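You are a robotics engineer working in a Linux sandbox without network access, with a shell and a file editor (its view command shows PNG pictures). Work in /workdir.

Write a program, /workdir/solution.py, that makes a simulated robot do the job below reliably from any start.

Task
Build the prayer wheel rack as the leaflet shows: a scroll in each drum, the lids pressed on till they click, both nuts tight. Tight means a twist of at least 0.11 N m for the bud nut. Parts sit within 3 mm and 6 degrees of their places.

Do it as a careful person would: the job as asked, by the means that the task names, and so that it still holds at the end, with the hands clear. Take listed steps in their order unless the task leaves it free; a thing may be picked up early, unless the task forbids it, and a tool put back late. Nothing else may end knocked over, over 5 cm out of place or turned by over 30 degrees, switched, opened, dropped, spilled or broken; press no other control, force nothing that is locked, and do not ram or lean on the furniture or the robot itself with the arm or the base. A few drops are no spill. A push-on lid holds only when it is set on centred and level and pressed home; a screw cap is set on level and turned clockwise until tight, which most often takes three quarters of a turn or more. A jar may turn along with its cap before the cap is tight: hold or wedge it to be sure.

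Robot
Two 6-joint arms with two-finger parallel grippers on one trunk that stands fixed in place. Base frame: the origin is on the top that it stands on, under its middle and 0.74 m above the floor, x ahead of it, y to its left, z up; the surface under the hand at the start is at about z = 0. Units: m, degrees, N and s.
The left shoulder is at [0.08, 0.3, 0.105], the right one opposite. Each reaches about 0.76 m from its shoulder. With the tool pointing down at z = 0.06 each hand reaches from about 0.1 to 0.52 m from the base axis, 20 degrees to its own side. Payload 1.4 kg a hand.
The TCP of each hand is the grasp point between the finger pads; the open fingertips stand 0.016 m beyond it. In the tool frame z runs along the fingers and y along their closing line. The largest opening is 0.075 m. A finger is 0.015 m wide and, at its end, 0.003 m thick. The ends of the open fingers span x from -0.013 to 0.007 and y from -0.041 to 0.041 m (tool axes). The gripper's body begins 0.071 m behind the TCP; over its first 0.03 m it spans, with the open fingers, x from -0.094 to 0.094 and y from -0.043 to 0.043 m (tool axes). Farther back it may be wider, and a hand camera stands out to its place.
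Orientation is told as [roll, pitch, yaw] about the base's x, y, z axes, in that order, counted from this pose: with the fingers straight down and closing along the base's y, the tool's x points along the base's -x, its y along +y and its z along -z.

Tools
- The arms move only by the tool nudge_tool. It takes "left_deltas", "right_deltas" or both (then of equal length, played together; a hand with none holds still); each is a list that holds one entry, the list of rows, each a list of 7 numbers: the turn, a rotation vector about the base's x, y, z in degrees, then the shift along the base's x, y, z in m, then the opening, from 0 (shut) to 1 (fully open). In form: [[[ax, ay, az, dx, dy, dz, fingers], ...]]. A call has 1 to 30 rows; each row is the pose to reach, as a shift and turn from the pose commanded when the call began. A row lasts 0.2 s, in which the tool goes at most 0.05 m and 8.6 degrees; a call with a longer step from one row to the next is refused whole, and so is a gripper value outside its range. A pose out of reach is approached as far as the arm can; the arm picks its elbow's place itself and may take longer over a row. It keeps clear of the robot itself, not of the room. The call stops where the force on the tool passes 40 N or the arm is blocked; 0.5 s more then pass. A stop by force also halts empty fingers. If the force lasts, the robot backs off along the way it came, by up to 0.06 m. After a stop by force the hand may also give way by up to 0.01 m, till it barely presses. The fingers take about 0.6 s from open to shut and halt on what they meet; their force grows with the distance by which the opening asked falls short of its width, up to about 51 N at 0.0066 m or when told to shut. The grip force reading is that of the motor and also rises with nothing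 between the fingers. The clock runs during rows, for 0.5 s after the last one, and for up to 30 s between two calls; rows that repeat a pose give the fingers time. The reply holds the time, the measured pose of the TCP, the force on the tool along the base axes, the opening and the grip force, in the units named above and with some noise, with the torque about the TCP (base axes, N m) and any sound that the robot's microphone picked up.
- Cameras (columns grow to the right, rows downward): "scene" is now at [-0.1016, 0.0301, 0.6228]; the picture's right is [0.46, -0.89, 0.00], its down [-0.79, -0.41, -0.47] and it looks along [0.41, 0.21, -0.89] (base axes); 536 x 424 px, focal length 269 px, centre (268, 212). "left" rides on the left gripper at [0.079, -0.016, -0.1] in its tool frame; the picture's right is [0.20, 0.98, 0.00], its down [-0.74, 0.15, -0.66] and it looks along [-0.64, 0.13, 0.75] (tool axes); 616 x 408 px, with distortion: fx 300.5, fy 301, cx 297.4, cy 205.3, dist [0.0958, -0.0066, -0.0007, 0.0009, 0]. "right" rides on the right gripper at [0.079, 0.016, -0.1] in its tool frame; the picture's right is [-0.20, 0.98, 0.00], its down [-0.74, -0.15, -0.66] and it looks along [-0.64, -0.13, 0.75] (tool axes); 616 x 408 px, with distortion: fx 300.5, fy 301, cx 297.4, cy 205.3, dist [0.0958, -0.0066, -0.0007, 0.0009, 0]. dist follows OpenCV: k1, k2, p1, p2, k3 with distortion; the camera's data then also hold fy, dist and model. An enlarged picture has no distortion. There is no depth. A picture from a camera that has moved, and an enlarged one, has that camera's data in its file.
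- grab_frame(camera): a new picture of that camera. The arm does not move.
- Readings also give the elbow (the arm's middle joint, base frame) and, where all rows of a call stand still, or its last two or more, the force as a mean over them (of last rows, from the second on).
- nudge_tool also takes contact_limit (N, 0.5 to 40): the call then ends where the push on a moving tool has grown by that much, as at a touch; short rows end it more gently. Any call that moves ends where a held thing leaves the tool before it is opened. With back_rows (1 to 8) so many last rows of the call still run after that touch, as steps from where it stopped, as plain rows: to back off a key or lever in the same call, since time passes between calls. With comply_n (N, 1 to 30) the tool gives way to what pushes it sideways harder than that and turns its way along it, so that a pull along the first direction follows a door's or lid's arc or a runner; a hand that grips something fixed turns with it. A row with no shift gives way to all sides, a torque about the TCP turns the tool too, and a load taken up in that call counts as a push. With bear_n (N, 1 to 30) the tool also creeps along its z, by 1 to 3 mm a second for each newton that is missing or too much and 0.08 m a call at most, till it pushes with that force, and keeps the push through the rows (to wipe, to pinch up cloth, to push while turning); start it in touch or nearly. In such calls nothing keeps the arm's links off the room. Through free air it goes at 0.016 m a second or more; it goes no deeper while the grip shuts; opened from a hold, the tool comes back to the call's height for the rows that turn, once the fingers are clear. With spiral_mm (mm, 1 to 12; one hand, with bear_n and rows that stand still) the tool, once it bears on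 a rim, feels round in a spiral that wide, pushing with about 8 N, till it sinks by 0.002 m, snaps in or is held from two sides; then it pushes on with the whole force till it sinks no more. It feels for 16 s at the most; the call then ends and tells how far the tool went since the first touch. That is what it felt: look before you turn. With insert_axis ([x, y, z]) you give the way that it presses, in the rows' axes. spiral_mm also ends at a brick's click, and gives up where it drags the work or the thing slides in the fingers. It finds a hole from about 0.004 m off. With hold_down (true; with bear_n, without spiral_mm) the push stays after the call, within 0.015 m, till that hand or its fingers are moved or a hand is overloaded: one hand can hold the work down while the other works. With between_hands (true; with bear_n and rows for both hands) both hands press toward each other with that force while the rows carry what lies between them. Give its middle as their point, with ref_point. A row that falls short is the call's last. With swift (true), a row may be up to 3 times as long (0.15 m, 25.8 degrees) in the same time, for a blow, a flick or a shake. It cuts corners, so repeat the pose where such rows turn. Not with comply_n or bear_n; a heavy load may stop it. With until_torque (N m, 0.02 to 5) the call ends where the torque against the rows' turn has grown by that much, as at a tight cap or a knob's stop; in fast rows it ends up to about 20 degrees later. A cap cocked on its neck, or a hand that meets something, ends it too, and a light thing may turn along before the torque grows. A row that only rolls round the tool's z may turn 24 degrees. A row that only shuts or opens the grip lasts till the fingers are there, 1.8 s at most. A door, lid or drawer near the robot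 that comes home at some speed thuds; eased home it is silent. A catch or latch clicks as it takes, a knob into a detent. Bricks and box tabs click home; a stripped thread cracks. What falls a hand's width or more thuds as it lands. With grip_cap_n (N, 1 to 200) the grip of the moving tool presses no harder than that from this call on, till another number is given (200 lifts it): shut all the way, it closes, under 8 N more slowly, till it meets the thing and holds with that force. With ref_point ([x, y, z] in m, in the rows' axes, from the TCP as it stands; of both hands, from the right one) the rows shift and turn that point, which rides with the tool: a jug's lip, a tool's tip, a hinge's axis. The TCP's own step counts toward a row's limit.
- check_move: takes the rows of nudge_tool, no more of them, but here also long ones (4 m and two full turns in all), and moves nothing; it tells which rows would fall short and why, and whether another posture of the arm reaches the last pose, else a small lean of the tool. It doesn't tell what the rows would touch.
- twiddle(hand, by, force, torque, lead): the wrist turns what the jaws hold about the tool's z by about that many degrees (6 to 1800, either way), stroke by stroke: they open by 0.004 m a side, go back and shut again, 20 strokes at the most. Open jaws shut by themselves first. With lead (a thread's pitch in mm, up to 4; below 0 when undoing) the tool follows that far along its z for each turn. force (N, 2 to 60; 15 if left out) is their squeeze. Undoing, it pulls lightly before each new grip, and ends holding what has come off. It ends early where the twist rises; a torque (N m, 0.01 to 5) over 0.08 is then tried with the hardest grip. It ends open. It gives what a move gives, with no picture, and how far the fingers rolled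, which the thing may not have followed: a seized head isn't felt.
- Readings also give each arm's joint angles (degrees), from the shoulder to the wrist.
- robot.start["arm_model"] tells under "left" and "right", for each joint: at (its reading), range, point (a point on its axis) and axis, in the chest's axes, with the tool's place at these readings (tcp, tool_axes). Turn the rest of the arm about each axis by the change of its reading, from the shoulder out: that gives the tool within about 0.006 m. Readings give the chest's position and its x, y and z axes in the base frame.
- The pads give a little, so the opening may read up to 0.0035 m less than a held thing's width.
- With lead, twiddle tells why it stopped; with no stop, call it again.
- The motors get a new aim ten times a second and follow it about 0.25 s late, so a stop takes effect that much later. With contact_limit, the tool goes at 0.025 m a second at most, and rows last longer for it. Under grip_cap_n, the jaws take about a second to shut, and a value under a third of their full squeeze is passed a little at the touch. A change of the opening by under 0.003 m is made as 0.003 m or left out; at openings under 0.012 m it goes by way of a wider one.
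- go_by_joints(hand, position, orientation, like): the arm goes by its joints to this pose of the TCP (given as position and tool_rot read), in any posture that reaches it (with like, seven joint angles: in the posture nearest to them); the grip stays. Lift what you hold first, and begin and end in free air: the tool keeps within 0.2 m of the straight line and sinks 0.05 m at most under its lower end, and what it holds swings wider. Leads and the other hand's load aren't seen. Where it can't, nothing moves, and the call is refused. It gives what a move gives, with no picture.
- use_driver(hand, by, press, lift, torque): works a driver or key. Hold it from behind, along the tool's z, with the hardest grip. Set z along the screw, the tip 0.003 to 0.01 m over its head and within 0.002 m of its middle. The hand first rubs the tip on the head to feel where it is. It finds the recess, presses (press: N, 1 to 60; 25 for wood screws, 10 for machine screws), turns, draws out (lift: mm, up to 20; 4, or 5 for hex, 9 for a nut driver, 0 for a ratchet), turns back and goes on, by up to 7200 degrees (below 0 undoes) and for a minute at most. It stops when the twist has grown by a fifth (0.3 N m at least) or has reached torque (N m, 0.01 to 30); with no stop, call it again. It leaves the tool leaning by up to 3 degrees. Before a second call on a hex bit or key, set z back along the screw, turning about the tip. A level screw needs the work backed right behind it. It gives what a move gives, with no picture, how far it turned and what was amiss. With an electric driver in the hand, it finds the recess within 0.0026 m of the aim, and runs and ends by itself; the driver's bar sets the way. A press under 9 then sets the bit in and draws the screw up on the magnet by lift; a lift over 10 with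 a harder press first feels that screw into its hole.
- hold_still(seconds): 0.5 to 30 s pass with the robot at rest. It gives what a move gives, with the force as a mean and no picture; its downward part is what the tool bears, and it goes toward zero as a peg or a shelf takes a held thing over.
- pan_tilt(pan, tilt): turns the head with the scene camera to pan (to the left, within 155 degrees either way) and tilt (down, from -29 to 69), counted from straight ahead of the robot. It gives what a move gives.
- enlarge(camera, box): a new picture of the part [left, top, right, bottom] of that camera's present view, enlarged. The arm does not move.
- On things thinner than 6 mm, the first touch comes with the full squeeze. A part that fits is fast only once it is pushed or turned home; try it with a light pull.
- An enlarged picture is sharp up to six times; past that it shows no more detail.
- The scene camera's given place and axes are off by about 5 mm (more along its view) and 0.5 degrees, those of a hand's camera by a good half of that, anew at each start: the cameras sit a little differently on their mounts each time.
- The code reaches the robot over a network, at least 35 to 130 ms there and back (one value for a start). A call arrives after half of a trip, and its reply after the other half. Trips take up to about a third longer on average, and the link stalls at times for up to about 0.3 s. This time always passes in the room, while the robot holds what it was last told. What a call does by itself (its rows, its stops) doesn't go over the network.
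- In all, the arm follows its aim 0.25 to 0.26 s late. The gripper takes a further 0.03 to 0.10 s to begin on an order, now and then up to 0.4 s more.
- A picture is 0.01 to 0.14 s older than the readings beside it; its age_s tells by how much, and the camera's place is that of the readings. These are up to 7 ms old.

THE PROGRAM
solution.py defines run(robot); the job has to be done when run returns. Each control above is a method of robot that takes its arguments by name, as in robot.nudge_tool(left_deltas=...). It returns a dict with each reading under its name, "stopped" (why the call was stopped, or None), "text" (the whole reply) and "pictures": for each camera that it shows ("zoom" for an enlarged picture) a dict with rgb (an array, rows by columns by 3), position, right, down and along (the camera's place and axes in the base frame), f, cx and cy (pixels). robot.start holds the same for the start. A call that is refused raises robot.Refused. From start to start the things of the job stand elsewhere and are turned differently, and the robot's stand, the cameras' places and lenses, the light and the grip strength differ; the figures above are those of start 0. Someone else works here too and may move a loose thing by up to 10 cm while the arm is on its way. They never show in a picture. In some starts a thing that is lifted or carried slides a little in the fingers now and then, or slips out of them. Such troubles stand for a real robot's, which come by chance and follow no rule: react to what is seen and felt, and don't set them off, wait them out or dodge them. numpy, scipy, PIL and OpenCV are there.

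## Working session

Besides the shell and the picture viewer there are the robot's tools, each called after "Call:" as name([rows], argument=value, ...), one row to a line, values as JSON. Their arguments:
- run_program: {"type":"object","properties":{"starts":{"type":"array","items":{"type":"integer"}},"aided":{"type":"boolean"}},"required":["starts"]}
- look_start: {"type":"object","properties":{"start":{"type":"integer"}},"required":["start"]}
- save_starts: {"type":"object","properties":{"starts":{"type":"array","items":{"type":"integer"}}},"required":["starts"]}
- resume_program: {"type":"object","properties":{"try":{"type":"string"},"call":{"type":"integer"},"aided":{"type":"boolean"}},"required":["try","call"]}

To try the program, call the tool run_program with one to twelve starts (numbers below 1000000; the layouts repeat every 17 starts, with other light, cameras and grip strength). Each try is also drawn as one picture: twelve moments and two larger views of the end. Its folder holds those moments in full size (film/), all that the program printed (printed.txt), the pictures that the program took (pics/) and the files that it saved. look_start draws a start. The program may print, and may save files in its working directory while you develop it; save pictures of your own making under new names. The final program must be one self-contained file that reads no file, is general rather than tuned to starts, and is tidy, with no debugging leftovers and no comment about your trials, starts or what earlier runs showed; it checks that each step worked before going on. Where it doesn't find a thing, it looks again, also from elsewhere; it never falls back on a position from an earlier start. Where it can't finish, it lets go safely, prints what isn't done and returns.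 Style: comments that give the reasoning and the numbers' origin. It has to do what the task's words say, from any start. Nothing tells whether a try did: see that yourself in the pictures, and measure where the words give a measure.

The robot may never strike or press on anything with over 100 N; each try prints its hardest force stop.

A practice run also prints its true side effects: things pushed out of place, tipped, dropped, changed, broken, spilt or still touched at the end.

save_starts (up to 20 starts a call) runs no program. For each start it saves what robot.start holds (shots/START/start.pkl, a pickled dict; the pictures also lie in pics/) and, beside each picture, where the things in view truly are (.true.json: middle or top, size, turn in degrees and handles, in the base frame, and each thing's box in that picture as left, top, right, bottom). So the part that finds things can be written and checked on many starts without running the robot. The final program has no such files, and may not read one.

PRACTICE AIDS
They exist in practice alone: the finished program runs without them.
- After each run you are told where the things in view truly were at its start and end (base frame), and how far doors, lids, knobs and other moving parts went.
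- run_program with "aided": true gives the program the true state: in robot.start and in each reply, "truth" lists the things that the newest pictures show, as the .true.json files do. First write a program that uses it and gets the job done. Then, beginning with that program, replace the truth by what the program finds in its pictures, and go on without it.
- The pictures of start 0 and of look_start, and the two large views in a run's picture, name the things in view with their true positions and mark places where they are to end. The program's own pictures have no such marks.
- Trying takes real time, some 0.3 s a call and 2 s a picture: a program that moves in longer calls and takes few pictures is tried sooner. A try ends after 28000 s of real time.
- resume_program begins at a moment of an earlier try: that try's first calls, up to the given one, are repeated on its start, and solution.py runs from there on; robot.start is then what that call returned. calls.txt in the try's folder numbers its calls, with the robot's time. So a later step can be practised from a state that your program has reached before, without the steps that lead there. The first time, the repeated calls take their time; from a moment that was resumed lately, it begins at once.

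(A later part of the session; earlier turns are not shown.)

```bash
cd /workdir; cat src/e_world.py
```

```text
# ---------------------------------------------------------------------------------------------
# Looking: finding the things, keeping track of them, and mapping what else stands on the table
# ---------------------------------------------------------------------------------------------

CELL = 0.01
GRID = np.stack([*np.meshgrid(np.arange(-0.35, 0.95, CELL), np.arange(-1.1, 1.1, CELL), indexing="ij"),
                 np.zeros((130, 220))], -1)
ROUND = ("bush", "nut", "scroll", "lid", "drum")
FOUND = 0.42  # the share of its outline by which a thing counts as seen; 0.6 to 0.9 is usual
# How far a thing may have moved since it was last seen; the smaller doubts are tried first.
ON_TABLE = (on_table(0.3), on_table(4, 1.5), on_table(40, 10))
IN_HAND = (spread((0.15, 0.3, 0.1), 0.15), spread((1.5, 6, 1), (4, 1, 4)), spread((3, 20, 2), (10, 1.5, 10)))


def from_bases(P):
    """Distance on the table to the nearer arm's base."""
    return np.hypot(P[..., 0] - 0.06, np.abs(P[..., 1]) - 0.3)


def disc(radius):
    return cv2.getStructuringElement(cv2.MORPH_ELLIPSE, (2 * int(radius) + 1,) * 2)


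def silhouette(view, shapes, T):
    mask = np.zeros(view.size[::-1], np.uint8)
    for shape in shapes:
        points = apply(T, shape.outline(inv(T)[:3, 3])[0])
        points = points[points[:, 2] > 0.02]
        if len(points) > 2:
            uv = np.clip(view.project(points), -3000, 3000)
            cv2.fillConvexPoly(mask, cv2.convexHull(np.round(uv).astype(np.int32)), 1)
    return mask


class Rig:
    """The robot with what is known about it and about the table."""

    def __init__(self, robot):
        self.robot, self.belief = robot, Belief()
        self.arms = [Arm(self, hand) for hand in SIDE]
        self.head_mount = self.belief.add(spread(0.5, (5, 5, 8)))
        self.pan, self.clicked, self.chance = None, False, np.random.default_rng(0)
        self.stand, self.things, self.done = None, [], []
        self.bare, self.covered, self.searched = np.zeros((3,) + GRID.shape[:2], bool)
        self.map_clutter()

    def call(self, name, **arguments):
        try:
            reply = getattr(self.robot, name)(**arguments)
        except self.robot.Refused as refusal:
            raise Setback(f"{name} was refused: {refusal}") from refusal
        count_call(name, reply)  #DEV
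        self.clicked |= bool(re.search("snap|click", str(reply.get("heard"))))
        for arm in self.arms if "left_position" in reply else ():
            arm.take(reply)
        return reply

    def other(self, arm):
        return self.arms[arm is self.arms[0]]

    def loose(self, name=None):
        return [t for t in self.things if t.kind and not t.carrier and name in (None, t.name)]

    def seated(self, name):
        return [t for t in self.things if t.name == name and t.carrier is self.stand]

    def missing(self, name):
        return len(self.open_places(name)) > sum(t.name == name for t in self.things)

    def open_places(self, name):
        return [place for place in KINDS[name].places if (name, place) not in self.done]

    def finish(self, part):
        """From now on a part counts as a piece of the stand."""
        self.things.remove(part)
        self.done.append((part.name, part.place))
        self.stand.shapes, self.clicked = assembly(self.done), False
        for arm in self.arms:
            arm.aim, arm.shunned = None, []

    def picture(self, arm=None, box=None):
        """A view from that arm's camera (or the scene camera). It holds until the robot moves."""
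        name = arm.hand if arm else "scene"
        view = View(self.call("enlarge", camera=name, box=box)["pictures"]["zoom"] if box else
                    self.call("grab_frame", camera=name)["pictures"][name])
        view.arm, x = arm, lambda: self.belief.x
        if arm:
            view.slots = np.r_[arm.slots(), arm.mount]
            view.camera = lambda: arm.pose() @ arm.lens @ step(x()[arm.mount])
        else:
            view.slots, view.camera = self.head_mount, lambda: view.told @ step(x()[self.head_mount])
        balls = [FIXED_BALLS] + [a.balls() if a is not arm else link_balls(a.hand, a.true(a.q))[:6] for a in self.arms]
        balls = carried(inv(view.camera()), np.vstack(balls))
        balls = balls[np.argsort(-balls[:, 2])]
        for (u, v), (_, _, depth, radius) in zip(view.project(balls[:, :3]), balls):
            if depth > 1.5 * radius and abs(u) + abs(v) < 5000:
                cv2.circle(view.robot, (int(u), int(v)), int(view.f[0] * radius / depth), depth, -1)
        return view

    def closer(self, view, point, size):
        """The view enlarged to that far round a point, or the view itself where that gains little."""
        p = apply(inv(view.camera()), point)
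        half = np.maximum(view.f[1] * size * norm(p) / p[2] ** 2 / view.size[1], 1 / 12) * view.size
        if p[2] < 0.05 or half[0] > 0.3 * view.size[0]:
            return view
        middle = np.clip(view.project(p), half + 1, view.size - half - 1)
        return self.picture(view.arm, [int(v) for v in np.r_[middle - half, middle + half]])

    def screens(self, view, T, size, but=None):
        """What may hide something of that size at T before the camera."""
        to_camera, found = inv(view.camera()), []
        for thing in self.things:
            pose = to_camera @ thing.pose()
            apart = norm(unit(pose[:3, 3]) - unit(T[:3, 3]))
            if thing is not but and apart < 1.2 * (size / norm(T[:3, 3]) + thing.size / norm(pose[:3, 3])):
                found.append((pose, thing.shapes))
        if view.arm:
            found.append((to_camera @ view.arm.pose(), finger_shapes(view.arm.width)))
        return found

    def measure(self, view, shapes, pose, slots, others):
        """Fit shapes to a view near where they are expected. Returns the share of their outline
        that was found (0 for a fit that can't be right), and what there is to learn from it."""
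        prior, J, cov = self.belief.predict(pose, slots)

        def merit(found):
            d = gap(prior, found[0])
            return found[2] * min(found[3] / 40, 1) - 0.002 * d @ inv(cov) @ d

        best = fit(view, shapes, prior, prior, cov, others)
        blur = np.sqrt(np.trace(cov[3:, 3:])) * view.f[0] / norm(prior[:3, 3])  # in pixels
        for seed in range(int(np.clip(blur / 2.5, best[2] < 0.7, 4))):  # one search alone can go astray
            start = search(view, shapes, prior, 2 * cov, others, seed)
            best = max(best, fit(view, shapes, start, prior, cov, others), key=merit)
        T, after, share, count = best
        d = gap(prior, T)
        share *= min(count / 22, 1) * (d @ inv(cov) @ d < 36)
        show_fit(view, shapes, prior, T, others, cov, after, share, count, share > FOUND)  #DEV
        return share, (pose, J, cov, T, after)

    def observe(self, view, thing, *doubts):
        """Find a thing in a view, allowing in turn for its having shifted by each of the doubts.
        A wider search finds false matches more easily, so it has to do clearly better."""
        def pose():
            return thing.seen(view.camera())

        others, known = self.screens(view, pose(), thing.size, thing), self.belief.P
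        best = FOUND, known, None
        for level, doubt in enumerate(doubts or (0.0,)):
            if best[0] < 0.62:
                self.belief.P = known.copy()
                self.belief.loosen(thing.slot, doubt)
                share, lesson = self.measure(view, thing.shapes, pose, np.r_[view.slots, thing.slots(), thing.bias], others)
                if share > best[0] + (0.2 if best[2] else 0.12 * bool(level)):
                    best = share, self.belief.P, lesson
        self.belief.P = best[1]
        if best[2]:
            self.belief.learn(*best[2])
        return bool(best[2])

    def in_sight(self, view, thing):
        """Whether most of a thing's outline should show in a view."""
        T = inv(view.camera()) @ thing.pose()
        P, N, _ = outline(thing.shapes, T, self.screens(view, T, thing.size, thing))
        return T[2, 3] > 0.05 and in_pixels(view, T, P, N)[3].sum() > 0.6 * len(outline(thing.shapes, T)[0])

    def observe_fingers(self, view):
        """The fingers in their own camera's picture tell how the camera sits on the hand."""
        arm = view.arm
        share, lesson = self.measure(view, finger_shapes(arm.width), lambda: inv(view.camera()) @ arm.pose(), arm.mount, ())
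        if share > 0.6:
            self.belief.learn(*lesson)

    def explained(self, view, margin=3 * MM):
        """The pixels taken up by the robot and by the things already known, with a margin."""
        to_camera, mask = inv(view.camera()), view.robot < FAR
        for thing in self.things + [view.arm] * bool(view.arm):
            T = to_camera @ thing.pose()
            if T[2, 3] > 0.03:
                shapes = finger_shapes(thing.width) if thing is view.arm else thing.shapes
                mask |= cv2.dilate(silhouette(view, shapes, T), disc(1.5 + view.f[0] * margin / T[2, 3])) > 0
        return mask

    def likeness(self, view, shapes, pose, cov):
        """How well a model, searched for near a pose, matches: its score (0 if it doesn't) and pose."""
        camera = view.camera()
        prior = inv(camera) @ pose
        others = self.screens(view, prior, 0.16 if shapes[0].colour == "red" else 0.06)
        T, _, share, count = fit(view, shapes, search(view, shapes, prior, cov, others, count=240), prior, cov, others)
        body = silhouette(view, [s for s in shapes if s.colour != "steel"], T)
        rim = cv2.dilate(body, disc(2 + view.f[0] * 4 * MM / T[2, 3])) > cv2.dilate(body, disc(1))
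        body, rim = (body > 0) & view.fresh, rim & view.fresh
        if share < 0.45 or count < 0.55 * len(outline(shapes, T)[0]) or not body.any() or not rim.any():
            return 0, None
        material = view.maps[shapes[0].colour]
        fill, spill, wood = material[body].mean(), material[rim].mean(), view.maps["wood"][rim].mean()
        log("  like", [k for k in SHAPES if SHAPES[k] is shapes], (camera @ T)[:3, 3], "share %.2f fill %.2f spill %.2f wood %.2f" % (share, fill, spill, wood))  #DEV
        # A part is filled with its material and has table round it; the leaflet's drawings have paper.
        return (share + fill - 2 * spill if fill > 0.55 and spill < 0.35 and wood > 0.3 else 0), camera @ T

    def adopt(self, view, name, pose):
        flat = shift(*pose[:2, 3]) @ turn(2, heading(pose[:3, 0]))
        thing = Thing(self.belief, name, flat, on_table(15, 0.1 if name in ROUND else 3))
        if self.observe(view, thing):
            self.things.append(thing)
            self.stand = thing if name == "stand" else self.stand
            log("found", name, thing.pose()[:3, 3], heading(thing.pose()[:3, 0]))  #DEV
            return True
        return False

    def find_lacquered(self, view, name):
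        """Look for the stand or the rail: the red as seen from above is matched with a rectangle."""
        base = SHAPES[name][0]
        uv = view.project(apply(inv(view.camera()), GRID.reshape(-1, 3) + 1.5 * base.half[2] * UP))
        shown = view.inside(uv) & (sample((~self.explained(view)).astype(np.float32), uv) > 0.5)
        red = ((2 * sample(view.maps["red"], uv) - 1) * shown).reshape(GRID.shape[:2]).astype(np.float32)
        offsets, yaws, scores = np.mgrid[-20:21, -20:21].transpose(1, 2, 0) * CELL, np.arange(0, 180, 4), []
        for yaw in yaws:
            beyond = (np.abs(offsets @ turn(2, yaw)[:2, :2]) - base.half[:2]).max(-1)
            inner, band = ramp(beyond, CELL / 2, -CELL / 2), (beyond > CELL) & (beyond < 3 * CELL)
            scores.append(cv2.filter2D(red, -1, inner / inner.sum() - 0.5 * band / band.sum()))
        scores = np.array(scores) * (from_bases(GRID) < 0.8)
        for _ in range(3):
            k, i, j = np.unravel_index(scores.argmax(), scores.shape)
            if scores[k, i, j] < 0.4:
                break
            close = self.closer(view, GRID[i, j] + 0.03 * UP, 0.2)
            close.fresh = ~self.explained(close)
            score, pose = self.likeness(close, SHAPES[name], shift(*GRID[i, j]) @ turn(2, yaws[k]),
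                                        spread((0.7, 0.7, 4), (25, 15, 6)))
            if score and self.adopt(close, name, pose):
                return
            scores[:, norm(GRID - GRID[i, j], axis=-1) < 0.06] = 0

    def scan(self, view):
        """Bring the list of things in line with a view: drop what has gone, add what is new."""
        to_camera = inv(view.camera())
        for part in self.loose():
            T = to_camera @ part.pose()
            P = outline(part.shapes, T, self.screens(view, T, part.size, part))[0]
            points = apply(T, 0.6 * P + 0.2 * part.kind.height * UP)
            uv = view.project(points)
            uv = uv[view.shows(uv, points[:, 2])]
            if len(uv) > 0.7 * len(outline(part.shapes, T)[0]):
                slack = disc(view.f[0] * 6 * MM / T[2, 3])
                if sample(cv2.dilate(view.maps[part.shapes[0].colour], slack), uv).mean() < 0.25:
                    log("gone", part.name, part.pose()[:3, 3])  #DEV
                    self.things.remove(part)
        for name in ("stand", "rail"):
            if not any(t.name == name for t in self.things) and (self.stand or name == "stand"):
                self.find_lacquered(view, name)
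        tried = []
        while True:
            brass = ((view.maps["copper"] > 0.3) & ~self.explained(view)).astype(np.uint8)
            _, _, stats, middles = cv2.connectedComponentsWithStats(brass)
            for area, middle in sorted(zip(stats[1:, 4], map(tuple, middles[1:])), reverse=True):
                point = view.on_level(view.camera(), np.array(middle), 0.012)
                if point is None or from_bases(point) > 0.85 or any(norm(point - p) < 0.012 for p in tried):
                    continue
                # A bush, the smallest part, shows some 300 square mm; the largest about ten times that.
                if 80 < area * (apply(to_camera, point)[2] / view.f[0] / MM) ** 2 < 12000 and area >= 3:
                    tried.append(point)
                    if self.identify(self.closer(view, point, 0.06), point):
                        break
            else:
                return

    def identify(self, view, point):
        """Try each kind of round part at a spot of brass colour, and adopt the best that matches."""
        view.fresh, eye, matches = ~self.explained(view, MM), view.camera()[:3, 3], []
        for name in ROUND:
            centre = eye + (point - eye) * (eye[2] - KINDS[name].height / 2) / (eye[2] - point[2])
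            matches.append((*self.likeness(view, SHAPES[name], shift(*centre[:2]),
                                           spread((0.7, 0.7, 0.1), (10, 10, 2))), name))
        score, pose, name = max(matches, key=lambda match: match[0])
        return score > 1.0 and self.adopt(view, name, pose)

    def note_table(self, view):
        """Note where a view shows bare table, and where something that isn't of the job covers it."""
        points = apply(inv(view.camera()), GRID)
        uv = view.project(points)
        near = cv2.dilate(self.explained(view, 8 * MM).astype(np.uint8), disc(0.03 * view.f[0]))
        shown = view.inside(uv) & (points[..., 2] > 0.05)
        wood = sample(view.maps["wood"], uv) > 0.5
        self.bare |= shown & wood
        self.searched |= shown & wood
        self.covered |= shown & ~wood & (sample(near, uv) == 0)
        self.map_clutter()

    def map_clutter(self):
        """Signed distance to the nearest patch that was never seen bare (jars, leaflet, walls)."""
        clutter = cv2.morphologyEx((self.covered & ~self.bare).astype(np.uint8), cv2.MORPH_OPEN, disc(1))
        clutter = cv2.morphologyEx(clutter, cv2.MORPH_CLOSE, disc(2))
        outside, inside = (np.minimum(cv2.distanceTransform(m, cv2.DIST_L2, 5), 50) for m in (1 - clutter, clutter))
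        self.clutter = (outside - inside) * CELL - CELL

    def from_clutter(self, P):
        """Clearance of points from the clutter. Its height isn't seen: it is taken to be a jar's at
        the edge, and to rise steeply behind that, as the leaflet does."""
        d = sample(self.clutter, (P[..., 1::-1] - GRID[0, 0, 1::-1]) / CELL)
        return np.maximum(d, P[..., 2] - np.clip(0.115 - 3 * (d + 0.03), 0.115, 0.3))

    def overview(self, pan):
        """The scene camera's view at that pan, tilted so as to take in 0.1 to 1 m from the post."""
        if pan != self.pan:
            self.call("pan_tilt", pan=pan, tilt=58)
            self.pan = pan
        return self.picture()

    def survey(self):
        for pan in (60, 0, -60)[::1 if self.pan == 60 else -1]:
            view = self.overview(pan)
            if self.stand and self.in_sight(view, self.stand):
                # Seen from several pans, the stand also shows how the camera sits on the head.
                self.observe(self.closer(view, apply(self.stand.pose(), 0.04 * UP), 0.2), self.stand, *ON_TABLE)
            self.scan(view)
            if self.stand:
                self.note_table(view)
```

```bash
cd /workdir; cat src/f_plan.py
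```

```text
# ---------------------------------------------------------------------------------------------
# Planning: which arm takes a part at which angle, and by which way it gets there
# ---------------------------------------------------------------------------------------------

YAWS = np.arange(0, 360, 12)
TILTS = (-36, -24, -12, 0, 10, 20, 30, 40, 48, 55)
DROPS = np.array([0, 4, 8, 12, 16, 20, 24, 28, 33, 40]) * MM
RELAY = 3.0  # what it costs to set a part down on the way, on the scale of the other costs


def apart(A, B):
    """For each set of balls in A, its least clearance from the balls B."""
    d = norm(A[..., :, None, :3] - B[..., None, :, :3], axis=-1) - A[..., :, None, 3] - B[..., None, :, 3]
    return d.min((-1, -2))


def from_body(hand, Q, balls):
    """For each posture, the clearance of forearm and hand (balls in tool axes) from the robot itself."""
    limbs, balls = link_balls(hand, Q), carried(forward(hand, Q), balls)
    both = np.concatenate([balls, limbs[:, 6:]], 1)
    feet = np.min([foot.distance(both[..., :3]) for foot in FEET], 0) - both[..., 3]
    return np.min([feet.min(1), apart(both, FIXED_BALLS), apart(balls, limbs[:, :5])], 0)


def allowed(hand, Q, width):
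    """The clearance from itself as the robot judges it: by its readings, and with 11 mm more round
    the fingers and the gripper's body."""
    balls = hand_balls(hand, width)[::-2]
    balls[:, 3] += 0.011 * (balls[:, 2] > -0.1)
    # A wrist over the base's axis would leave open which way the base joint turns.
    wrist = apply(turn(2, -Q[:, 0]), links(hand, Q)[3][:, None, :3, 3] - base_of(hand))[:, 0, 0]
    return np.minimum(from_body(hand, Q, balls), wrist - 0.02)


def from_things(rig, balls, arm, skip):
    """For each set of balls, its clearance from the table and from what stands on it."""
    P, r = balls[..., :3], balls[..., 3]
    d = np.minimum(rig.from_clutter(P), P[..., 2] + 0.012 * (r < 3.5 * MM)) - r  # tips may skim the table
    for thing in rig.things:
        if thing is not skip and thing.carrier is not arm:
            pose = thing.pose()
            near = (norm(P - pose[:3, 3], axis=-1) - r < thing.size + 0.05) & (P[..., 2] - r < pose[2, 3] + 0.18)
            local = apply(inv(pose), P[near])
            d[near] = np.minimum(d[near], np.min([s.distance(local) for s in thing.shapes], 0) - r[near])
    return d.min(-1)


def room(rig, arm, Q, width, load=None, skip=None):
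    """For each posture, the least clearance of arm, hand and load (balls in tool axes) from all else."""
    if not 0 < len(Q) <= 200:  # in batches, to keep the arrays small
        return np.concatenate([[]] + [room(rig, arm, Q[i:i + 200], width, load, skip) for i in range(0, len(Q), 200)])
    true, balls = arm.true(Q), hand_balls(arm.hand, width)
    balls = balls if load is None else np.vstack([balls, load])
    tool = forward(arm.hand, true)
    both = np.concatenate([carried(tool, balls), link_balls(arm.hand, true)[:, 6:]], 1)
    least = np.min([from_things(rig, both, arm, skip), allowed(arm.hand, Q, width),
                    from_body(arm.hand, true, balls[::-2]) + 4 * MM], 0)
    other = rig.other(arm).balls()
    other = np.vstack([other[:13], other[13::10] + [0, 0, 0, 0.02]])
    other = other[norm(other[:, None, :3] - tool[:, :3, 3], axis=-1).min(1) < 0.35]
    return np.minimum(least, apart(both, other)) if len(other) else least


def lifted(arm, T, height):
    """Poses that far above T (either may be an array). Where the arm can't keep the orientation up
    there, with a few degrees and millimetres to spare, the tool leans outward. Close to the arm's
    own base it also moves outward, once the fingers are clear, or the camera would meet the arm."""
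    height, away = np.asarray(height)[..., None], (T[..., :3, 3] - base_of(arm.hand)) * [1, 1, 0]
    out, about = T + 0 * height[..., None], turn(2, heading(away))
    out[..., :3, 3] += height * UP + unit(away) * np.clip(height - 0.03, 0, 0.03) * ramp(norm(away, axis=-1)[..., None], 0.14, 0.11)
    for lean in (4, 8, 14, 22, 32):
        Q = arm.posture(out)
        short = (room_in_joints(Q) < 3) | (spare_reach(Q) < 3 * MM)
        if not short.any():
            break
        out[..., :3, :3] = np.where(short[..., None, None], about @ turn(1, -lean) @ inv(about) @ T, out)[..., :3, :3]
    return out


def grasp(tilt, low, pad, along=0.0):
    """The tool's pose in an upright part's axes, the tips' lowest corner at the height low."""
    R = pointing(0, tilt)
    lowest = apply(R, np.array([[FINGER[0][1], 0, FINGER[0][0]], [FINGER[0][2], 0, FINGER[0][0]]]) * MM)[:, 2].min()
    return shift(along - apply(R, pad)[0], 0, low - lowest) @ R


def grasps(kind):
    """The ways to hold a kind of part, and their costs: 20 degrees of tilt set the pads plumb."""
    alongs = (0, -0.03, 0.03) if kind.name == "rail" else (0,)
    found = [(grasp(tilt, kind.low, kind.pad, along), ((tilt - 18) / 35) ** 2 + 30 * abs(along))
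             for tilt in TILTS for along in alongs]
    # Far out, the camera under the hand meets the table. It does so later if the very tips take
    # a tall part at its top.
    if kind.height > 0.03:
        found += [(grasp(tilt, kind.height - 0.011, np.array([0, 0, 0.012])), 3.0) for tilt in (55, 59, 63)]
    return tuple(map(np.array, zip(*found)))


def headings(kind):
    return turn(2, (0, 180) if kind.name == "rail" else YAWS)


def open_width(kind):
    return kind.width + 0.018  # the hand is lined up to about 4 mm before it comes down


def posture_cost(Q):
    """Far from the joints' limits, with a straight wrist and with reach to spare is best, so that
    a part that sits a little off can still be lined up. Infinite where out of reach."""
    margin = room_in_joints(Q)
    cost = 2.5 * np.exp(-np.maximum(margin, 0) / 7) + 3 * np.exp(-spare_reach(Q) / 0.012)
    return np.where(margin > 2, cost + (Q[..., 4] / 50) ** 2 + (Q[..., 5] / 130) ** 2, np.inf)


def pose_cost(arm, poses):
    """The postures for these poses, and their cost. What is like a pose that has failed costs more."""
    Q = arm.posture(poses)
    cost = posture_cost(Q)
    for T in arm.shunned:
        turned = 3 - (poses[:, :3, :3] * T[:3, :3]).sum((1, 2))  # about the angle squared
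        cost += 2.5 * np.exp(-turned / 0.2 - (norm(poses[:, :2, 3] - T[:2, 3], axis=1) / 0.06) ** 2)
    return Q, cost


def tightness(clearance):
    return np.where(clearance > 0, 3 * np.exp(-np.maximum(clearance, 0) / 0.005), np.inf)


def blindness(rig, arm, Q, points, skip):
    """A cost for each posture in which something stands between the camera and its point."""
    eyes = (forward(arm.hand, arm.true(Q)) @ arm.lens)[:, :3, 3]
    sight = points[:, None] + (eyes - points)[:, None] * np.linspace(0.15, 0.9, 12)[:, None]
    return 2.5 * ramp(from_things(rig, np.pad(sight, ((0, 0), (0, 0), (0, 1))), arm, skip), 0.008, -0.003)


def table_costs(rig, arm, kind, poses, skip=None):
    """What it costs to come down to each of these tool poses on the table with open fingers."""
    flat = poses.reshape(-1, 4, 4)
    Q, cost = pose_cost(arm, flat)
    fine = np.flatnonzero(np.isfinite(cost))
    top = arm.posture(lifted(arm, flat[fine], 0.06))
    fine, top = fine[room_in_joints(top) > 2], top[room_in_joints(top) > 2]
    total, both = np.full(len(flat), np.inf), (Q[fine], top)
    clear = np.minimum(*(room(rig, arm, q, open_width(kind), skip=skip) for q in both))
    blind = np.maximum(*(blindness(rig, arm, q, apply(flat[fine], kind.pad[None])[:, 0], skip) for q in both))
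    total[fine] = cost[fine] + tightness(clear) + blind
    return total.reshape(poses.shape[:-2])


def seat_costs(rig, arm, kind, poses, skip=None):
    """For tool poses that hold a part on its seat: the cost, and how far above the seat the hand has
    to let go. Only bush, drum and scroll may slide the rest of the way."""
    flat, rise = poses.reshape(-1, 4, 4), kind.tip - kind.seat
    cost = pose_cost(arm, shift(z=rise + 0.008) @ flat)[1]
    total, drop = np.full(len(flat), np.inf), np.zeros(len(flat))
    for height in DROPS if kind.name in ("bush", "drum", "scroll") else DROPS[:1]:
        fine = np.flatnonzero(cost + 60 * height < total)
        Q = arm.posture(shift(z=height) @ flat[fine])
        fine, Q = fine[room_in_joints(Q) > 2], Q[room_in_joints(Q) > 2]
        here = cost[fine] + 60 * height + 0.5 * tightness(room(rig, arm, Q, kind.width + 0.007, skip=skip) - MM)
        if kind.name == "lid" and len(Q):  # the commands that press it home have to be allowed too
            Q = Q + arm.bearing(Q, kind.pad, PRESSES[-1])
            here += 3 * ramp(np.minimum(allowed(arm.hand, Q, kind.width) / MM, 3 * room_in_joints(Q)), 12, -12)
        drop[fine[here < total[fine]]] = height
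        total[fine] = np.minimum(total[fine], here)
    return total.reshape(poses.shape[:-2]), drop.reshape(poses.shape[:-2])


def free_spots(rig, part, clear_of=None):
    """Poses on bare table between the arms where a part can be set down to be taken anew."""
    known = np.array([t.pose()[:2, 3] for t in rig.things] + [base_of(hand)[:2] for hand in SIDE], np.float32)
    hull, outline_balls, found = cv2.convexHull(known), part_balls(part.name), []
    bare = cv2.erode(cv2.morphologyEx(rig.bare.astype(np.uint8), cv2.MORPH_CLOSE, disc(4)), disc(3))
    yaws = range(0, 180, 30) if part.name == "rail" else (0,)
    for x, y, yaw in itertools.product(np.arange(0.12, 0.44, 0.03), np.arange(-0.24, 0.25, 0.03), yaws):
        T = shift(x, y) @ turn(2, yaw)
        P = apply(T, outline_balls[:, :3])
        if cv2.pointPolygonTest(hull, (x, y), True) > -0.05 and sample(bare, (P[:, 1::-1] - GRID[0, 0, 1::-1]) / CELL).all():
            found.append((T, P))
    P = np.array([P for _, P in found]).reshape(len(found), -1, 3)
    gaps = [t.shapes[0].distance(apply(inv(t.pose()), P)).min(1) - 0.05 * (t is clear_of)
            for t in rig.things if t is not part]
    gaps += [s.distance(P).min(1) for s in FEET] + [rig.from_clutter(P).min(1)]
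    score = np.minimum(np.min(gaps, 0), 0.06) - 0.1 * np.array([abs(T[1, 3]) + abs(T[0, 3] - 0.25) for T, _ in found])
    spots = []
    for i in np.argsort(-score):
        if np.min(gaps, 0)[i] > 0.02 and all(norm(found[i][0] - T) > 0.07 for T in spots) and len(spots) < 8:
            spots.append(found[i][0])
    return spots


def seat_of(rig, kind, place):
    return rig.stand.pose() @ shift(place * MM, 0, kind.seat)


def hold_costs(rig, part, pose):
    """By arm and hold: what it costs to take a part from this pose on the table, and with which
    facing. In a tight corner finer steps are tried, and a sideways lean, which the pads square out."""
    holds, liking = grasps(part.kind)
    facings, extra = headings(part.kind), 0.0
    for _ in range(1 + (part.name in ROUND)):
        poses = pose @ facings @ holds[:, None]
        costs = np.array([table_costs(rig, arm, part.kind, poses, part) for arm in rig.arms]) + liking[:, None] + extra
        best = costs.min(2), facings[costs.argmin(2)]
        if costs.min() < 2.5:
            break
        leans, pivot = np.repeat([0, -6, 6], 60), shift(z=part.kind.low)
        facings, extra = turn(2, np.arange(180) * 6) @ pivot @ turn(0, leans) @ inv(pivot), np.abs(leans) / 6
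    return best


def in_the_way(rig, part, cost):
    """A loose neighbour without which a part would be so much easier to take that moving it pays."""
    for other in rig.loose() if cost > RELAY + 1 else ():
        if other is not part and other.shapes[0].distance(apply(inv(other.pose()), part.pose()[:3, 3])) < 0.13:
            rig.things.remove(other)
            without = hold_costs(rig, part, part.pose())[0].min()
            rig.things.append(other)
            if without + RELAY < cost:
                return other
    return None


def choose(rig, parts, places):
    """What to take next, and how: (part, place, arm, hold, facing, spot). The tool's pose in the part's
    axes is facing @ hold. With a spot the part is only set down there: it is in the way of another
    one, or no single hold suits both the table and the stand."""
    kind = parts[0].kind
    takes, facings = zip(*(hold_costs(rig, part, part.pose()) for part in parts))
    holds, liking = grasps(kind)
    gives = [np.array([seat_costs(rig, arm, kind, seat_of(rig, kind, place) @ headings(kind) @ holds[:, None])[0].min(1)
                       for arm in rig.arms]) for place in places]
    direct = np.array([[(take + give).min() for give in gives] for take in takes])
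    relayed = np.array([[take.min() + (give + liking).min() + RELAY for give in gives] for take in takes])
    costs = np.minimum(np.minimum(direct, relayed), 99)
    count = min(costs.shape)
    pairs = min((list(zip(p, s)) for p in itertools.combinations(range(len(parts)), count)
                 for s in itertools.permutations(range(len(places)), count)), key=lambda pairs: sum(costs[p] for p in pairs))
    i, j = min(pairs, key=lambda pair: costs[pair])
    options = [(takes[i] + gives[j], facings[i], parts[i], None)]
    for spot in free_spots(rig, parts[i]) if relayed[i, j] < direct[i, j] else ():
        there = hold_costs(rig, parts[i], spot)[0]
        options.append((takes[i] + there + (there + gives[j]).min() + RELAY, facings[i], parts[i], spot))
    other = in_the_way(rig, parts[i], takes[i].min())
    if other:
        take, facing = hold_costs(rig, other, other.pose())
        options += [(take + hold_costs(rig, other, spot)[0], facing, other, spot)
                    for spot in free_spots(rig, other, clear_of=parts[i])]
    total, facing, part, spot = min(options, key=lambda option: option[0].min())
    a, g = np.unravel_index(total.argmin(), total.shape)
    log("PLAN", part.name, part.pose()[:3, 3], places[j], rig.arms[a].hand, "grasp", g, "facing %.0f lean %.0f" % (heading(facing[a, g][:, 0]), 57.3 * facing[a, g][2, 1]), "cost %.2f take %.2f give %.2f" % (total.min(), takes[i].min(), gives[j].min()), None if spot is None else spot[:2, 3], other and other.name)  #DEV
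    if not np.isfinite(total.min()):
        raise Setback(f"no arm can take the {kind.name} to its place")
    return part, places[j], rig.arms[a], grasps(part.kind)[0][g], facing[a, g], spot


def choose_hold(rig, part):
    """The arm, the hold and the facing with which to grip a part where it sits on the stand."""
    holds, liking = grasps(part.kind)
    poses = part.pose() @ headings(part.kind) @ holds[:, None]
    costs = np.array([seat_costs(rig, arm, part.kind, poses, part)[0] + liking[:, None] for arm in rig.arms])
    if not np.isfinite(costs.min()):
        raise Setback(f"no arm can get at the {part.name}")
    a, g, h = np.unravel_index(costs.argmin(), costs.shape)
    return rig.arms[a], holds[g], headings(part.kind)[h]


def choose_stroke(rig, nut):
    """The arm, the hold and the clockwise run of facings with which to turn a nut on its stud."""
    yaws, options = -np.arange(0, 360, 7.5), []
    for arm, (hold, liking) in itertools.product(rig.arms, zip(*grasps(nut.kind))):
        Q, cost = pose_cost(arm, nut.pose() @ turn(2, yaws) @ hold)
        fine = np.isfinite(cost)
        cost[fine] += liking + tightness(room(rig, arm, Q[fine], open_width(nut.kind), skip=nut))
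        for count in (25, 21, 17, 13, 9, 6):
            mean = np.mean([np.roll(cost, -k) for k in range(count)], 0)
            options.append((mean.min() + 25 / count, arm, hold, yaws[mean.argmin()] + yaws[:count]))
    cost, *choice = min(options, key=lambda option: option[0])
    log("STROKE", choice[0].hand, "cost %.2f" % cost, choice[2][[0, -1]], "tilt %.0f" % np.degrees(np.arccos(-choice[1][2, 2])))  #DEV
    if not np.isfinite(cost):
        raise Setback("no arm can turn the nut")
    return choice


def tucked(arm, base):
    """A posture drawn in toward the arm's base, the fingertips well above the stand and the jars."""
    place = shift(*base_of(arm.hand)[:2]) @ turn(2, base) @ shift(0.23, 0, 0.21)
    return inverse(arm.hand, place @ pointing(0, 22))


def travel(rig, arm, goal):
    """Go to a posture by the way that best combines shortness and clearance. The ways tried first
    lead up and in from both ends; if none of them is clear, their corners are varied at random."""
    if room_in_joints(goal) < 0:
        raise Setback("a pose is out of reach")
    arm.regain_track()
    load = carried(arm.load.local(), part_balls(arm.load.name)) if arm.load else None
    width, escapes, rated = max(arm.width, arm.opening * OPEN), [], []
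    for q in (arm.q, goal):
        T = forward(arm.hand, arm.true(q))
        high, home = arm.posture(lifted(arm, T, max(0.19 - T[2, 3], 0.02))), tucked(arm, q[0])
        escapes.append([[], [home]] + [[high], [high, home]] * bool(room_in_joints(high) > 2))
    ways = [out + back[::-1] + [goal] for out in escapes[0] for back in escapes[1]]
    ends = room(rig, arm, np.array([arm.q, goal]), width, load)
    for _ in range(5):
        for way in ways:
            path = arm.spaced(way, 0.025, 10, arm.q)
            clear = room(rig, arm, path, width, load)
            cost = 0.04 * len(path) + np.exp(-np.maximum(clear, -0.03) / 0.012).sum() + 30 * (clear.min() < 0)
            rated.append((cost, clear.min(), way, path))
        rated.sort(key=lambda entry: entry[0])
        for cost, least, way, path in [entry for entry in rated if entry[1] > min(*ends, 0.006) - 0.003][:3]:
            probe = path[np.linspace(0, len(path) - 1, min(len(path), 30)).astype(int)]
            log("travel", arm.hand, "try", _, "rows", len(path), "room %.3f" % least, ends, goal)  #DEV
            if least > min(ends[0], 0) - 0.004 and arm.reachable(probe) == len(probe):
                return arm.swing(way)
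        ways = [[np.clip(q + rig.chance.normal(size=6) * 15, LIMITS[0] + 8, LIMITS[1] - 8)
                 for q in way[:-1] or [(arm.q + goal) / 2]] + [goal] for _, _, way, _ in rated[:4] * 5]
    raise Setback(f"no clear way for the {arm.hand} arm")


def park(rig, arm):
    """Draw an arm in and turn it outward, as far as what stands beside the table allows."""
    Q = np.array([tucked(arm, outward * SIDE[arm.hand]) for outward in (60, 45, 30, 15, 0)])
    goal = Q[np.argmax(np.minimum(room(rig, arm, Q, OPEN), 0.03))]
    if np.abs(arm.q - goal).max() > 3:
        travel(rig, arm, goal)


def outlooks(rig, arm, point, distances, margin):
    """Postures from which the hand's camera sees a point above the fingers in its picture."""
    aims = [apply(arm.lens, d * unit(np.array([0, -0.3, 1]))) for d in distances]
    poses = np.array([shift(*point) @ pointing(YAWS, tilt) @ shift(*-aim)
                      for tilt in range(-30, 50, 10) for aim in aims]).reshape(-1, 4, 4)
    Q = arm.posture(poses)
    Q = Q[(room_in_joints(Q) > 5) & (np.abs(Q[:, 4]) < 45) & (np.abs(Q[:, 0]) < 110)]
    clear = room(rig, arm, Q, OPEN)
    return Q[clear > np.clip(0.75 * clear.max(initial=0), 0.02, margin)]
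```

```bash
cd /workdir; cat src/g_skills.py
```

```text
# ---------------------------------------------------------------------------------------------
# Handling. Every move near a part ends with a picture and is corrected from it.
# ---------------------------------------------------------------------------------------------

def examine(rig, view, thing, *doubts):
    """Find a thing in a view. A small part's distance shows only in its size, so it is enlarged."""
    if not rig.observe(view, thing, *doubts):
        return False
    if thing.name in ROUND:
        middle = apply(thing.pose(), thing.kind.height / 2 * UP)
        rig.observe(rig.closer(view, middle, 0.042 if thing.name == "drum" else 0.03), thing)
    return True


def look(rig, arm, thing=None):
    """Find the arm's load, and a thing on the table, in one picture of the hand's camera."""
    view = rig.picture(arm)
    if arm.load and not examine(rig, view, arm.load, *IN_HAND):
        raise Setback(f"the {arm.load.name} isn't seen in the fingers")
    if thing:
        planned = thing.pose()
        if not examine(rig, view, thing, *ON_TABLE):
            raise Setback(f"the {thing.name} isn't seen where it was")
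        if norm((thing.pose() - planned)[:3, 3]) > 0.015:  # more than the plan's margins allow for
            raise Setback(f"the {thing.name} isn't where the move was planned")
    return view


def align(rig, arm, thing, goal, point, degrees, mm):
    """Look and correct till the tool is at goal() within these limits, judged at one of its points."""
    for attempt in range(6):
        look(rig, arm, thing)
        off = norm(miss(arm.pose(), goal(), point) / np.sqrt(np.diag(spread(degrees, mm))))
        log("align", thing.name, attempt, "off %.2f" % off, miss(arm.pose(), goal(), point) * np.r_[[57.3] * 3, [1000] * 3])  #DEV
        if off < 1 + 0.2 * attempt:
            return
        arm.settle(goal())
    raise Setback(f"the {arm.hand} hand doesn't come to rest at the {thing.name}")


def rise(arm, height):
    """Lift the hand straight up; it leans only from where the wrist can't go on without."""
    arm.follow(arm.posture(lifted(arm, arm.pose(), np.linspace(0, height, int(height / 0.015) + 2)[1:])), learn=0)


def check_grip(arm, kind):
    """The pads give by up to 3.5 mm; outside of that the fingers hold something else, or nothing."""
    if not -4.5 * MM < arm.width - kind.width < 2 * MM:
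        raise Setback(f"the fingers read {arm.width / MM:.1f} mm on a {kind.name}")


def reach_for(rig, arm, part, goal):
    """Bring the open fingers round a part; goal(height) is the tool's pose that far above the hold."""
    kind, arm.aim = part.kind, goal()
    park(rig, rig.other(arm))
    arm.opening = open_width(kind) / OPEN
    travel(rig, arm, arm.posture(lifted(arm, goal(), 0.06)))
    look(rig, arm, part)
    above = kind.height - kind.low + 0.008  # the fingertips just clear the part's top
    lean = inv(goal(above)) @ lifted(arm, goal(), above)
    arm.line(goal(above) @ lean)
    align(rig, arm, part, lambda: goal(above) @ lean, kind.pad, 3, (4, 4, 5))
    arm.line(goal(), 0.008)
    align(rig, arm, part, goal, kind.pad, 2, (2.2, 2.2, 2))


def grip(rig, arm, part, hold, facing):
    kind = part.kind
    reach_for(rig, arm, part, lambda height=0.0: shift(z=height) @ part.pose() @ facing @ hold)
    # The pads centre the part and square it to themselves; its other offsets stay as they were.
    offset = gap(inv(hold), inv(arm.pose()) @ part.pose() @ facing) * [0, 1, 0, 1, 0, 1]
    arm.set_fingers(0, kind.grip)
    log("grip", kind.name, arm.width)  #DEV
    check_grip(arm, kind)
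    part.put(arm, inv(hold) @ step(offset), spread((0.7, 1.2, 0.5), (1.2, 0.5, 1.2)))
    arm.load = part


def take(rig, arm, part, hold, facing):
    grip(rig, arm, part, hold, facing)
    rise(arm, 0.06)
    check_grip(arm, part.kind)
    look(rig, arm)
    log("held", part.name, gap(inv(hold), part.local()) * np.r_[[57.3] * 3, [1000] * 3])  #DEV


def let_go(arm, carrier, pose, cov):
    """Open a little and note where the load now is."""
    part, arm.load = arm.load, None
    part.put(carrier, pose, cov)
    arm.set_fingers(part.kind.width + 0.007)


def set_down(rig, arm, spots):
    """Stand the load on the handiest of these free spots of the table."""
    part = arm.load
    poses = np.reshape([spot @ headings(part.kind) for spot in spots], (-1, 4, 4))
    costs = table_costs(rig, arm, part.kind, shift(z=2 * MM) @ poses @ inv(part.local()))
    if not np.isfinite(costs).any():
        raise Setback(f"the {part.name} can't be set down as it is held")

    def goal(height):
        return shift(z=height) @ poses[costs.argmin()] @ inv(part.local())

    arm.aim = goal(0)
    travel(rig, arm, arm.posture(lifted(arm, goal(0), 0.06)))
    check_grip(arm, part.kind)
    view = look(rig, arm)
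    for landmark in rig.loose() + [rig.stand]:  # they tell how high the hand truly is here
        if rig.in_sight(view, landmark):
            rig.observe(view, landmark)
    arm.line(goal(0.012))
    arm.line(goal(-3 * MM), 0.005, learn=0)
    pose = part.pose()
    log("set down", part.name, pose[:3, 3])  #DEV
    if pose[2, 3] > 6 * MM:
        raise Setback(f"the {part.name} doesn't get down to the table")
    let_go(arm, None, shift(*pose[:2, 3]) @ turn(2, heading(pose[:3, 0])), on_table(2, 1))
    rise(arm, 0.06)
    look(rig, arm, part)


def gauge(rig, arm, place, facing):
    """Stand the held nut on the rail for a moment. That tells its distance from the camera, which
    pictures alone give only to some 3 mm: too little to tell the stud's top from its thread."""
    nut = arm.load

    def spot():  # midway between the stud and the next hole
        return seat_of(rig, nut.kind, 0.8 * place) @ facing

    arm.line(shift(z=0.008) @ spot() @ inv(nut.local()))
    look(rig, arm, rig.stand)
    arm.line(shift(z=-0.005) @ spot() @ inv(nut.local()), 0.004, learn=0)
    look(rig, arm, rig.stand)
    log("gauge", gap(spot(), nut.pose()) * np.r_[[57.3] * 3, [1000] * 3]); truth_error(rig, arm, nut)  #DEV
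    if abs(gap(spot(), nut.pose())[5]) > 4.5 * MM:
        raise Setback("the nut didn't come to stand on the rail")
    rig.belief.impose(lambda: inv(spot()) @ nut.pose(), np.r_[rig.stand.slots(), nut.slots()], np.eye(4),
                      spread((1, 1, 90), (100, 100, 0.2)))
    log("gauged", gap(spot(), nut.pose()) * np.r_[[57.3] * 3, [1000] * 3], rig.belief.x[nut.bias]); truth_error(rig, arm, nut)  #DEV
    rise(arm, 0.018)


def thread(rig, arm, place, facing):
    """Bring the load's hole over the tip of its spindle or stud, and a little way down on it."""
    part, kind = arm.load, arm.load.kind
    tip = kind.tip - kind.seat

    def goal(height, offset=np.eye(4)):
        return shift(z=height) @ seat_of(rig, kind, place) @ facing @ offset @ inv(part.local())

    arm.aim = goal(0)
    travel(rig, arm, arm.posture(lifted(arm, goal(tip + 0.008), 0.016)))
    check_grip(arm, kind)
    look(rig, arm, rig.stand)
    if kind.name == "nut":
        gauge(rig, arm, place, facing)
    push, enough = (6 * MM, NUT_ENTERS / 2 * MM) if kind.name == "nut" else (9 * MM, 3.5 * MM)
    # A hole catches the pointed tip within 2.4 mm or more. The camera looks along the part's x and
    # is least sure of that, so after a miss the aim is shifted that way first.
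    for x, y in ((0, 0), (2, 0), (-2, 0), (0, 2), (0, -2), (4, 0), (-4, 0)):
        offset = shift(x * MM, y * MM)
        arm.settle(goal(tip + 0.005, offset))
        align(rig, arm, rig.stand, lambda: goal(tip + 0.005, offset), part.local()[:3, 3],
              (1.5, 1.5, 0.4) if kind.name == "rail" else (1.5, 1.5, 10), (0.9, 0.9, 3))
        truth_error(rig, arm, part); checkpoint(rig, "hover " + kind.name)  #DEV
        arm.line(goal(tip - push, offset), 0.004, learn=0)
        check_grip(arm, kind)
        rig.belief.loosen(rig.stand.slot, on_table(0.5, 0.2))
        look(rig, arm, rig.stand)
        error = gap(seat_of(rig, kind, place) @ shift(z=tip) @ facing, part.pose())
        log("threaded", kind.name, x, y, error * np.r_[[57.3] * 3, [1000] * 3]); truth_error(rig, arm, part)  #DEV
        if norm(error[3:5]) < 3 * MM and error[5] < -enough:
            part.place = place
            return
        arm.line(goal(tip + 0.008, offset), learn=0)
        look(rig, arm, rig.stand)
    raise Setback(f"the {kind.name} didn't go onto the tip")


def height_left(rig, part):
    """How far above its seat a part on the stand is."""
    return (part.pose() - seat_of(rig, part.kind, part.place))[2, 3]


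def press_home(rig, arm):
    """Press the lid down, harder and harder, till it clicks."""
    rest, knob = arm.command, apply(arm.load.local(), 0.02 * UP)
    for force in PRESSES:
        if not rig.clicked:
            arm.send([rest + arm.bearing(arm.q, knob, force)] * 3)
            log("press", force, arm.force, rig.clicked)  #DEV
    arm.send([rest] * 2)


def leave(rig, arm):
    """Let go of a part on its spindle or stud, and see that it lies where it should."""
    part, kind = arm.load, arm.load.kind
    facing = turn(2, heading((inv(rig.stand.pose()) @ part.pose())[:3, 0]))
    let_go(arm, rig.stand, shift(part.place * MM, 0, kind.rest) @ facing, spread((0.5, 0.5, 0.1), (0.4, 0.4, 1)))
    rig.belief.loosen(rig.stand.slot, on_table(0.7, 0.3))
    view = rig.picture(arm)
    rig.observe(view, rig.stand)
    seen = examine(rig, view, part, 0.0, spread((2, 2, 0.1), (1, 1, 10)))
    log("SEATED", kind.name, part.place, seen, part.local()[:3, 3] / MM); truth_error(rig, arm, part)  #DEV
    # The drum's rim, 8 mm above the scroll's top, can pass for it.
    if part.local()[2, 3] - kind.rest > (12 if kind.name == "scroll" else 3) * MM:
        raise Setback(f"the {kind.name} sticks above its seat")
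    if kind.name == "lid" and not rig.clicked:
        raise Setback("the lid didn't click")
    if kind.name != "nut":
        rig.finish(part)


def seat(rig, arm, drop=0.0):
    """Lower a threaded part to that far above its seat, and leave it. The spindle guides it now,
    and knows better than the camera where it belongs, so the hand just goes straight down."""
    part, kind = arm.load, arm.load.kind
    arm.line(shift(z=drop + kind.rest - kind.seat - height_left(rig, part)) @ arm.pose(), 0.01, learn=0)
    checkpoint(rig, "lowered " + kind.name)  #DEV
    if kind.name == "lid":
        press_home(rig, arm)
    leave(rig, arm)
    rise(arm, max(kind.tip - kind.seat - drop, kind.height) - kind.low + 0.025)


def put_on(rig, arm, places):
    """Put the load on the handiest of these places of the stand."""
    part, kind = arm.load, arm.load.kind
    poses = np.array([seat_of(rig, kind, place) @ headings(kind) for place in places]) @ inv(part.local())
    costs, drops = seat_costs(rig, arm, kind, poses)
    if not np.isfinite(costs.min()):
        raise Setback(f"the {kind.name} can't be put on as it is held")
    i, j = np.unravel_index(costs.argmin(), costs.shape)
    log("put_on", kind.name, places[i], "facing", j, "drop", drops[i, j], "cost %.2f" % costs.min())  #DEV
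    thread(rig, arm, places[i], headings(kind)[j])
    seat(rig, arm, drops[i, j])


def reseat(rig, part):
    """Take a part anew where it was left on its spindle, and push it the rest of the way."""
    arm, hold, facing = choose_hold(rig, part)
    grip(rig, arm, part, hold, facing)
    seat(rig, arm)


def tighten(rig, nut):
    """Screw a nut down stroke by stroke, turning the tilted hand about the stud, till it is tight."""
    arm, hold, arc = choose_stroke(rig, nut)
    kind = nut.kind

    def goal(height=0.0, yaw=arc[0]):
        return shift(z=height) @ nut.pose() @ turn(2, yaw) @ hold

    def twist(yaws, height=-2 * MM, **options):
        """Turn through these facings, pressing down lightly, and read the torque about the stud."""
        arm.follow(arm.posture(goal(height, np.array(yaws))), learn=0, **options)
        value = (arm.torque + np.cross((arm.pose() - nut.pose())[:3, 3], arm.force))[2]
        log("twist", "%.0f %.3f" % (arc[0] - yaws[-1], value), "width %.1f" % (arm.width / MM))  #DEV
        return value

    reach_for(rig, arm, nut, goal)
    free = [twist([yaw], 0) for yaw in arc[1:5]][1:]  # what the joints' friction alone reads
    arm.follow(arm.posture(goal(0, arc[4::-1])))
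    for _ in range(int(TURNS * 360 / (arc[0] - arc[-1]))):
        checkpoint(rig, "stroke")  #DEV
        align(rig, arm, rig.stand, goal, kind.pad, 3, (2.2, 2.2, 2.5))
        examine(rig, rig.picture(arm), nut, spread(0.1, (0.05, 0.05, 0.5)))
        log("stroke", "height %.1f" % (height_left(rig, nut) / MM), "idle %.3f" % np.median(free)); truth_error(rig, arm, nut, True)  #DEV
        # Each stroke begins as a short trial with a firm grip, under which the fingers slip only
        # at 0.3 N m or more. If the nut is free, the rest is turned with a grip that slips at a
        # quarter of that, so that the loose stand isn't dragged round when the nut meets the rail.
        arm.set_fingers(0, 35)
        check_grip(arm, kind)
        idle, yaw = np.median(free), arc[2]
        extra = [twist(arc[1:3]) - idle]
        while extra[-1] > TIGHT / 2.5 and sorted([0] + extra)[-2] < TIGHT and len(extra) < 7:
            yaw -= 3
            extra.append(twist([yaw]) - idle)
        tight = sorted([0] + extra)[-2] >= TIGHT  # twice, for one reading may be a stray one
        if not tight:
            free += [idle + extra[-1]] * bool(extra[-1] < TIGHT / 2.5)
            twist(np.r_[yaw, arc[arc < yaw]], grip_cap_n=8)
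        arm.set_fingers(kind.width + 0.012)
        if tight:
            break
        arm.follow(arm.posture(goal(0, arc[::-1])), learn=0)
    else:
        raise Setback("the nut doesn't get tight")
    look(rig, arm, rig.stand)
    log("TIGHT", np.array(extra), "height %.1f" % (height_left(rig, nut) / MM)); truth_error(rig, arm, nut, True)  #DEV
    if height_left(rig, nut) > 2.5 * MM:
        raise Setback("the nut sticks above the rail")
    rig.finish(nut)
    rise(arm, 0.05)
```

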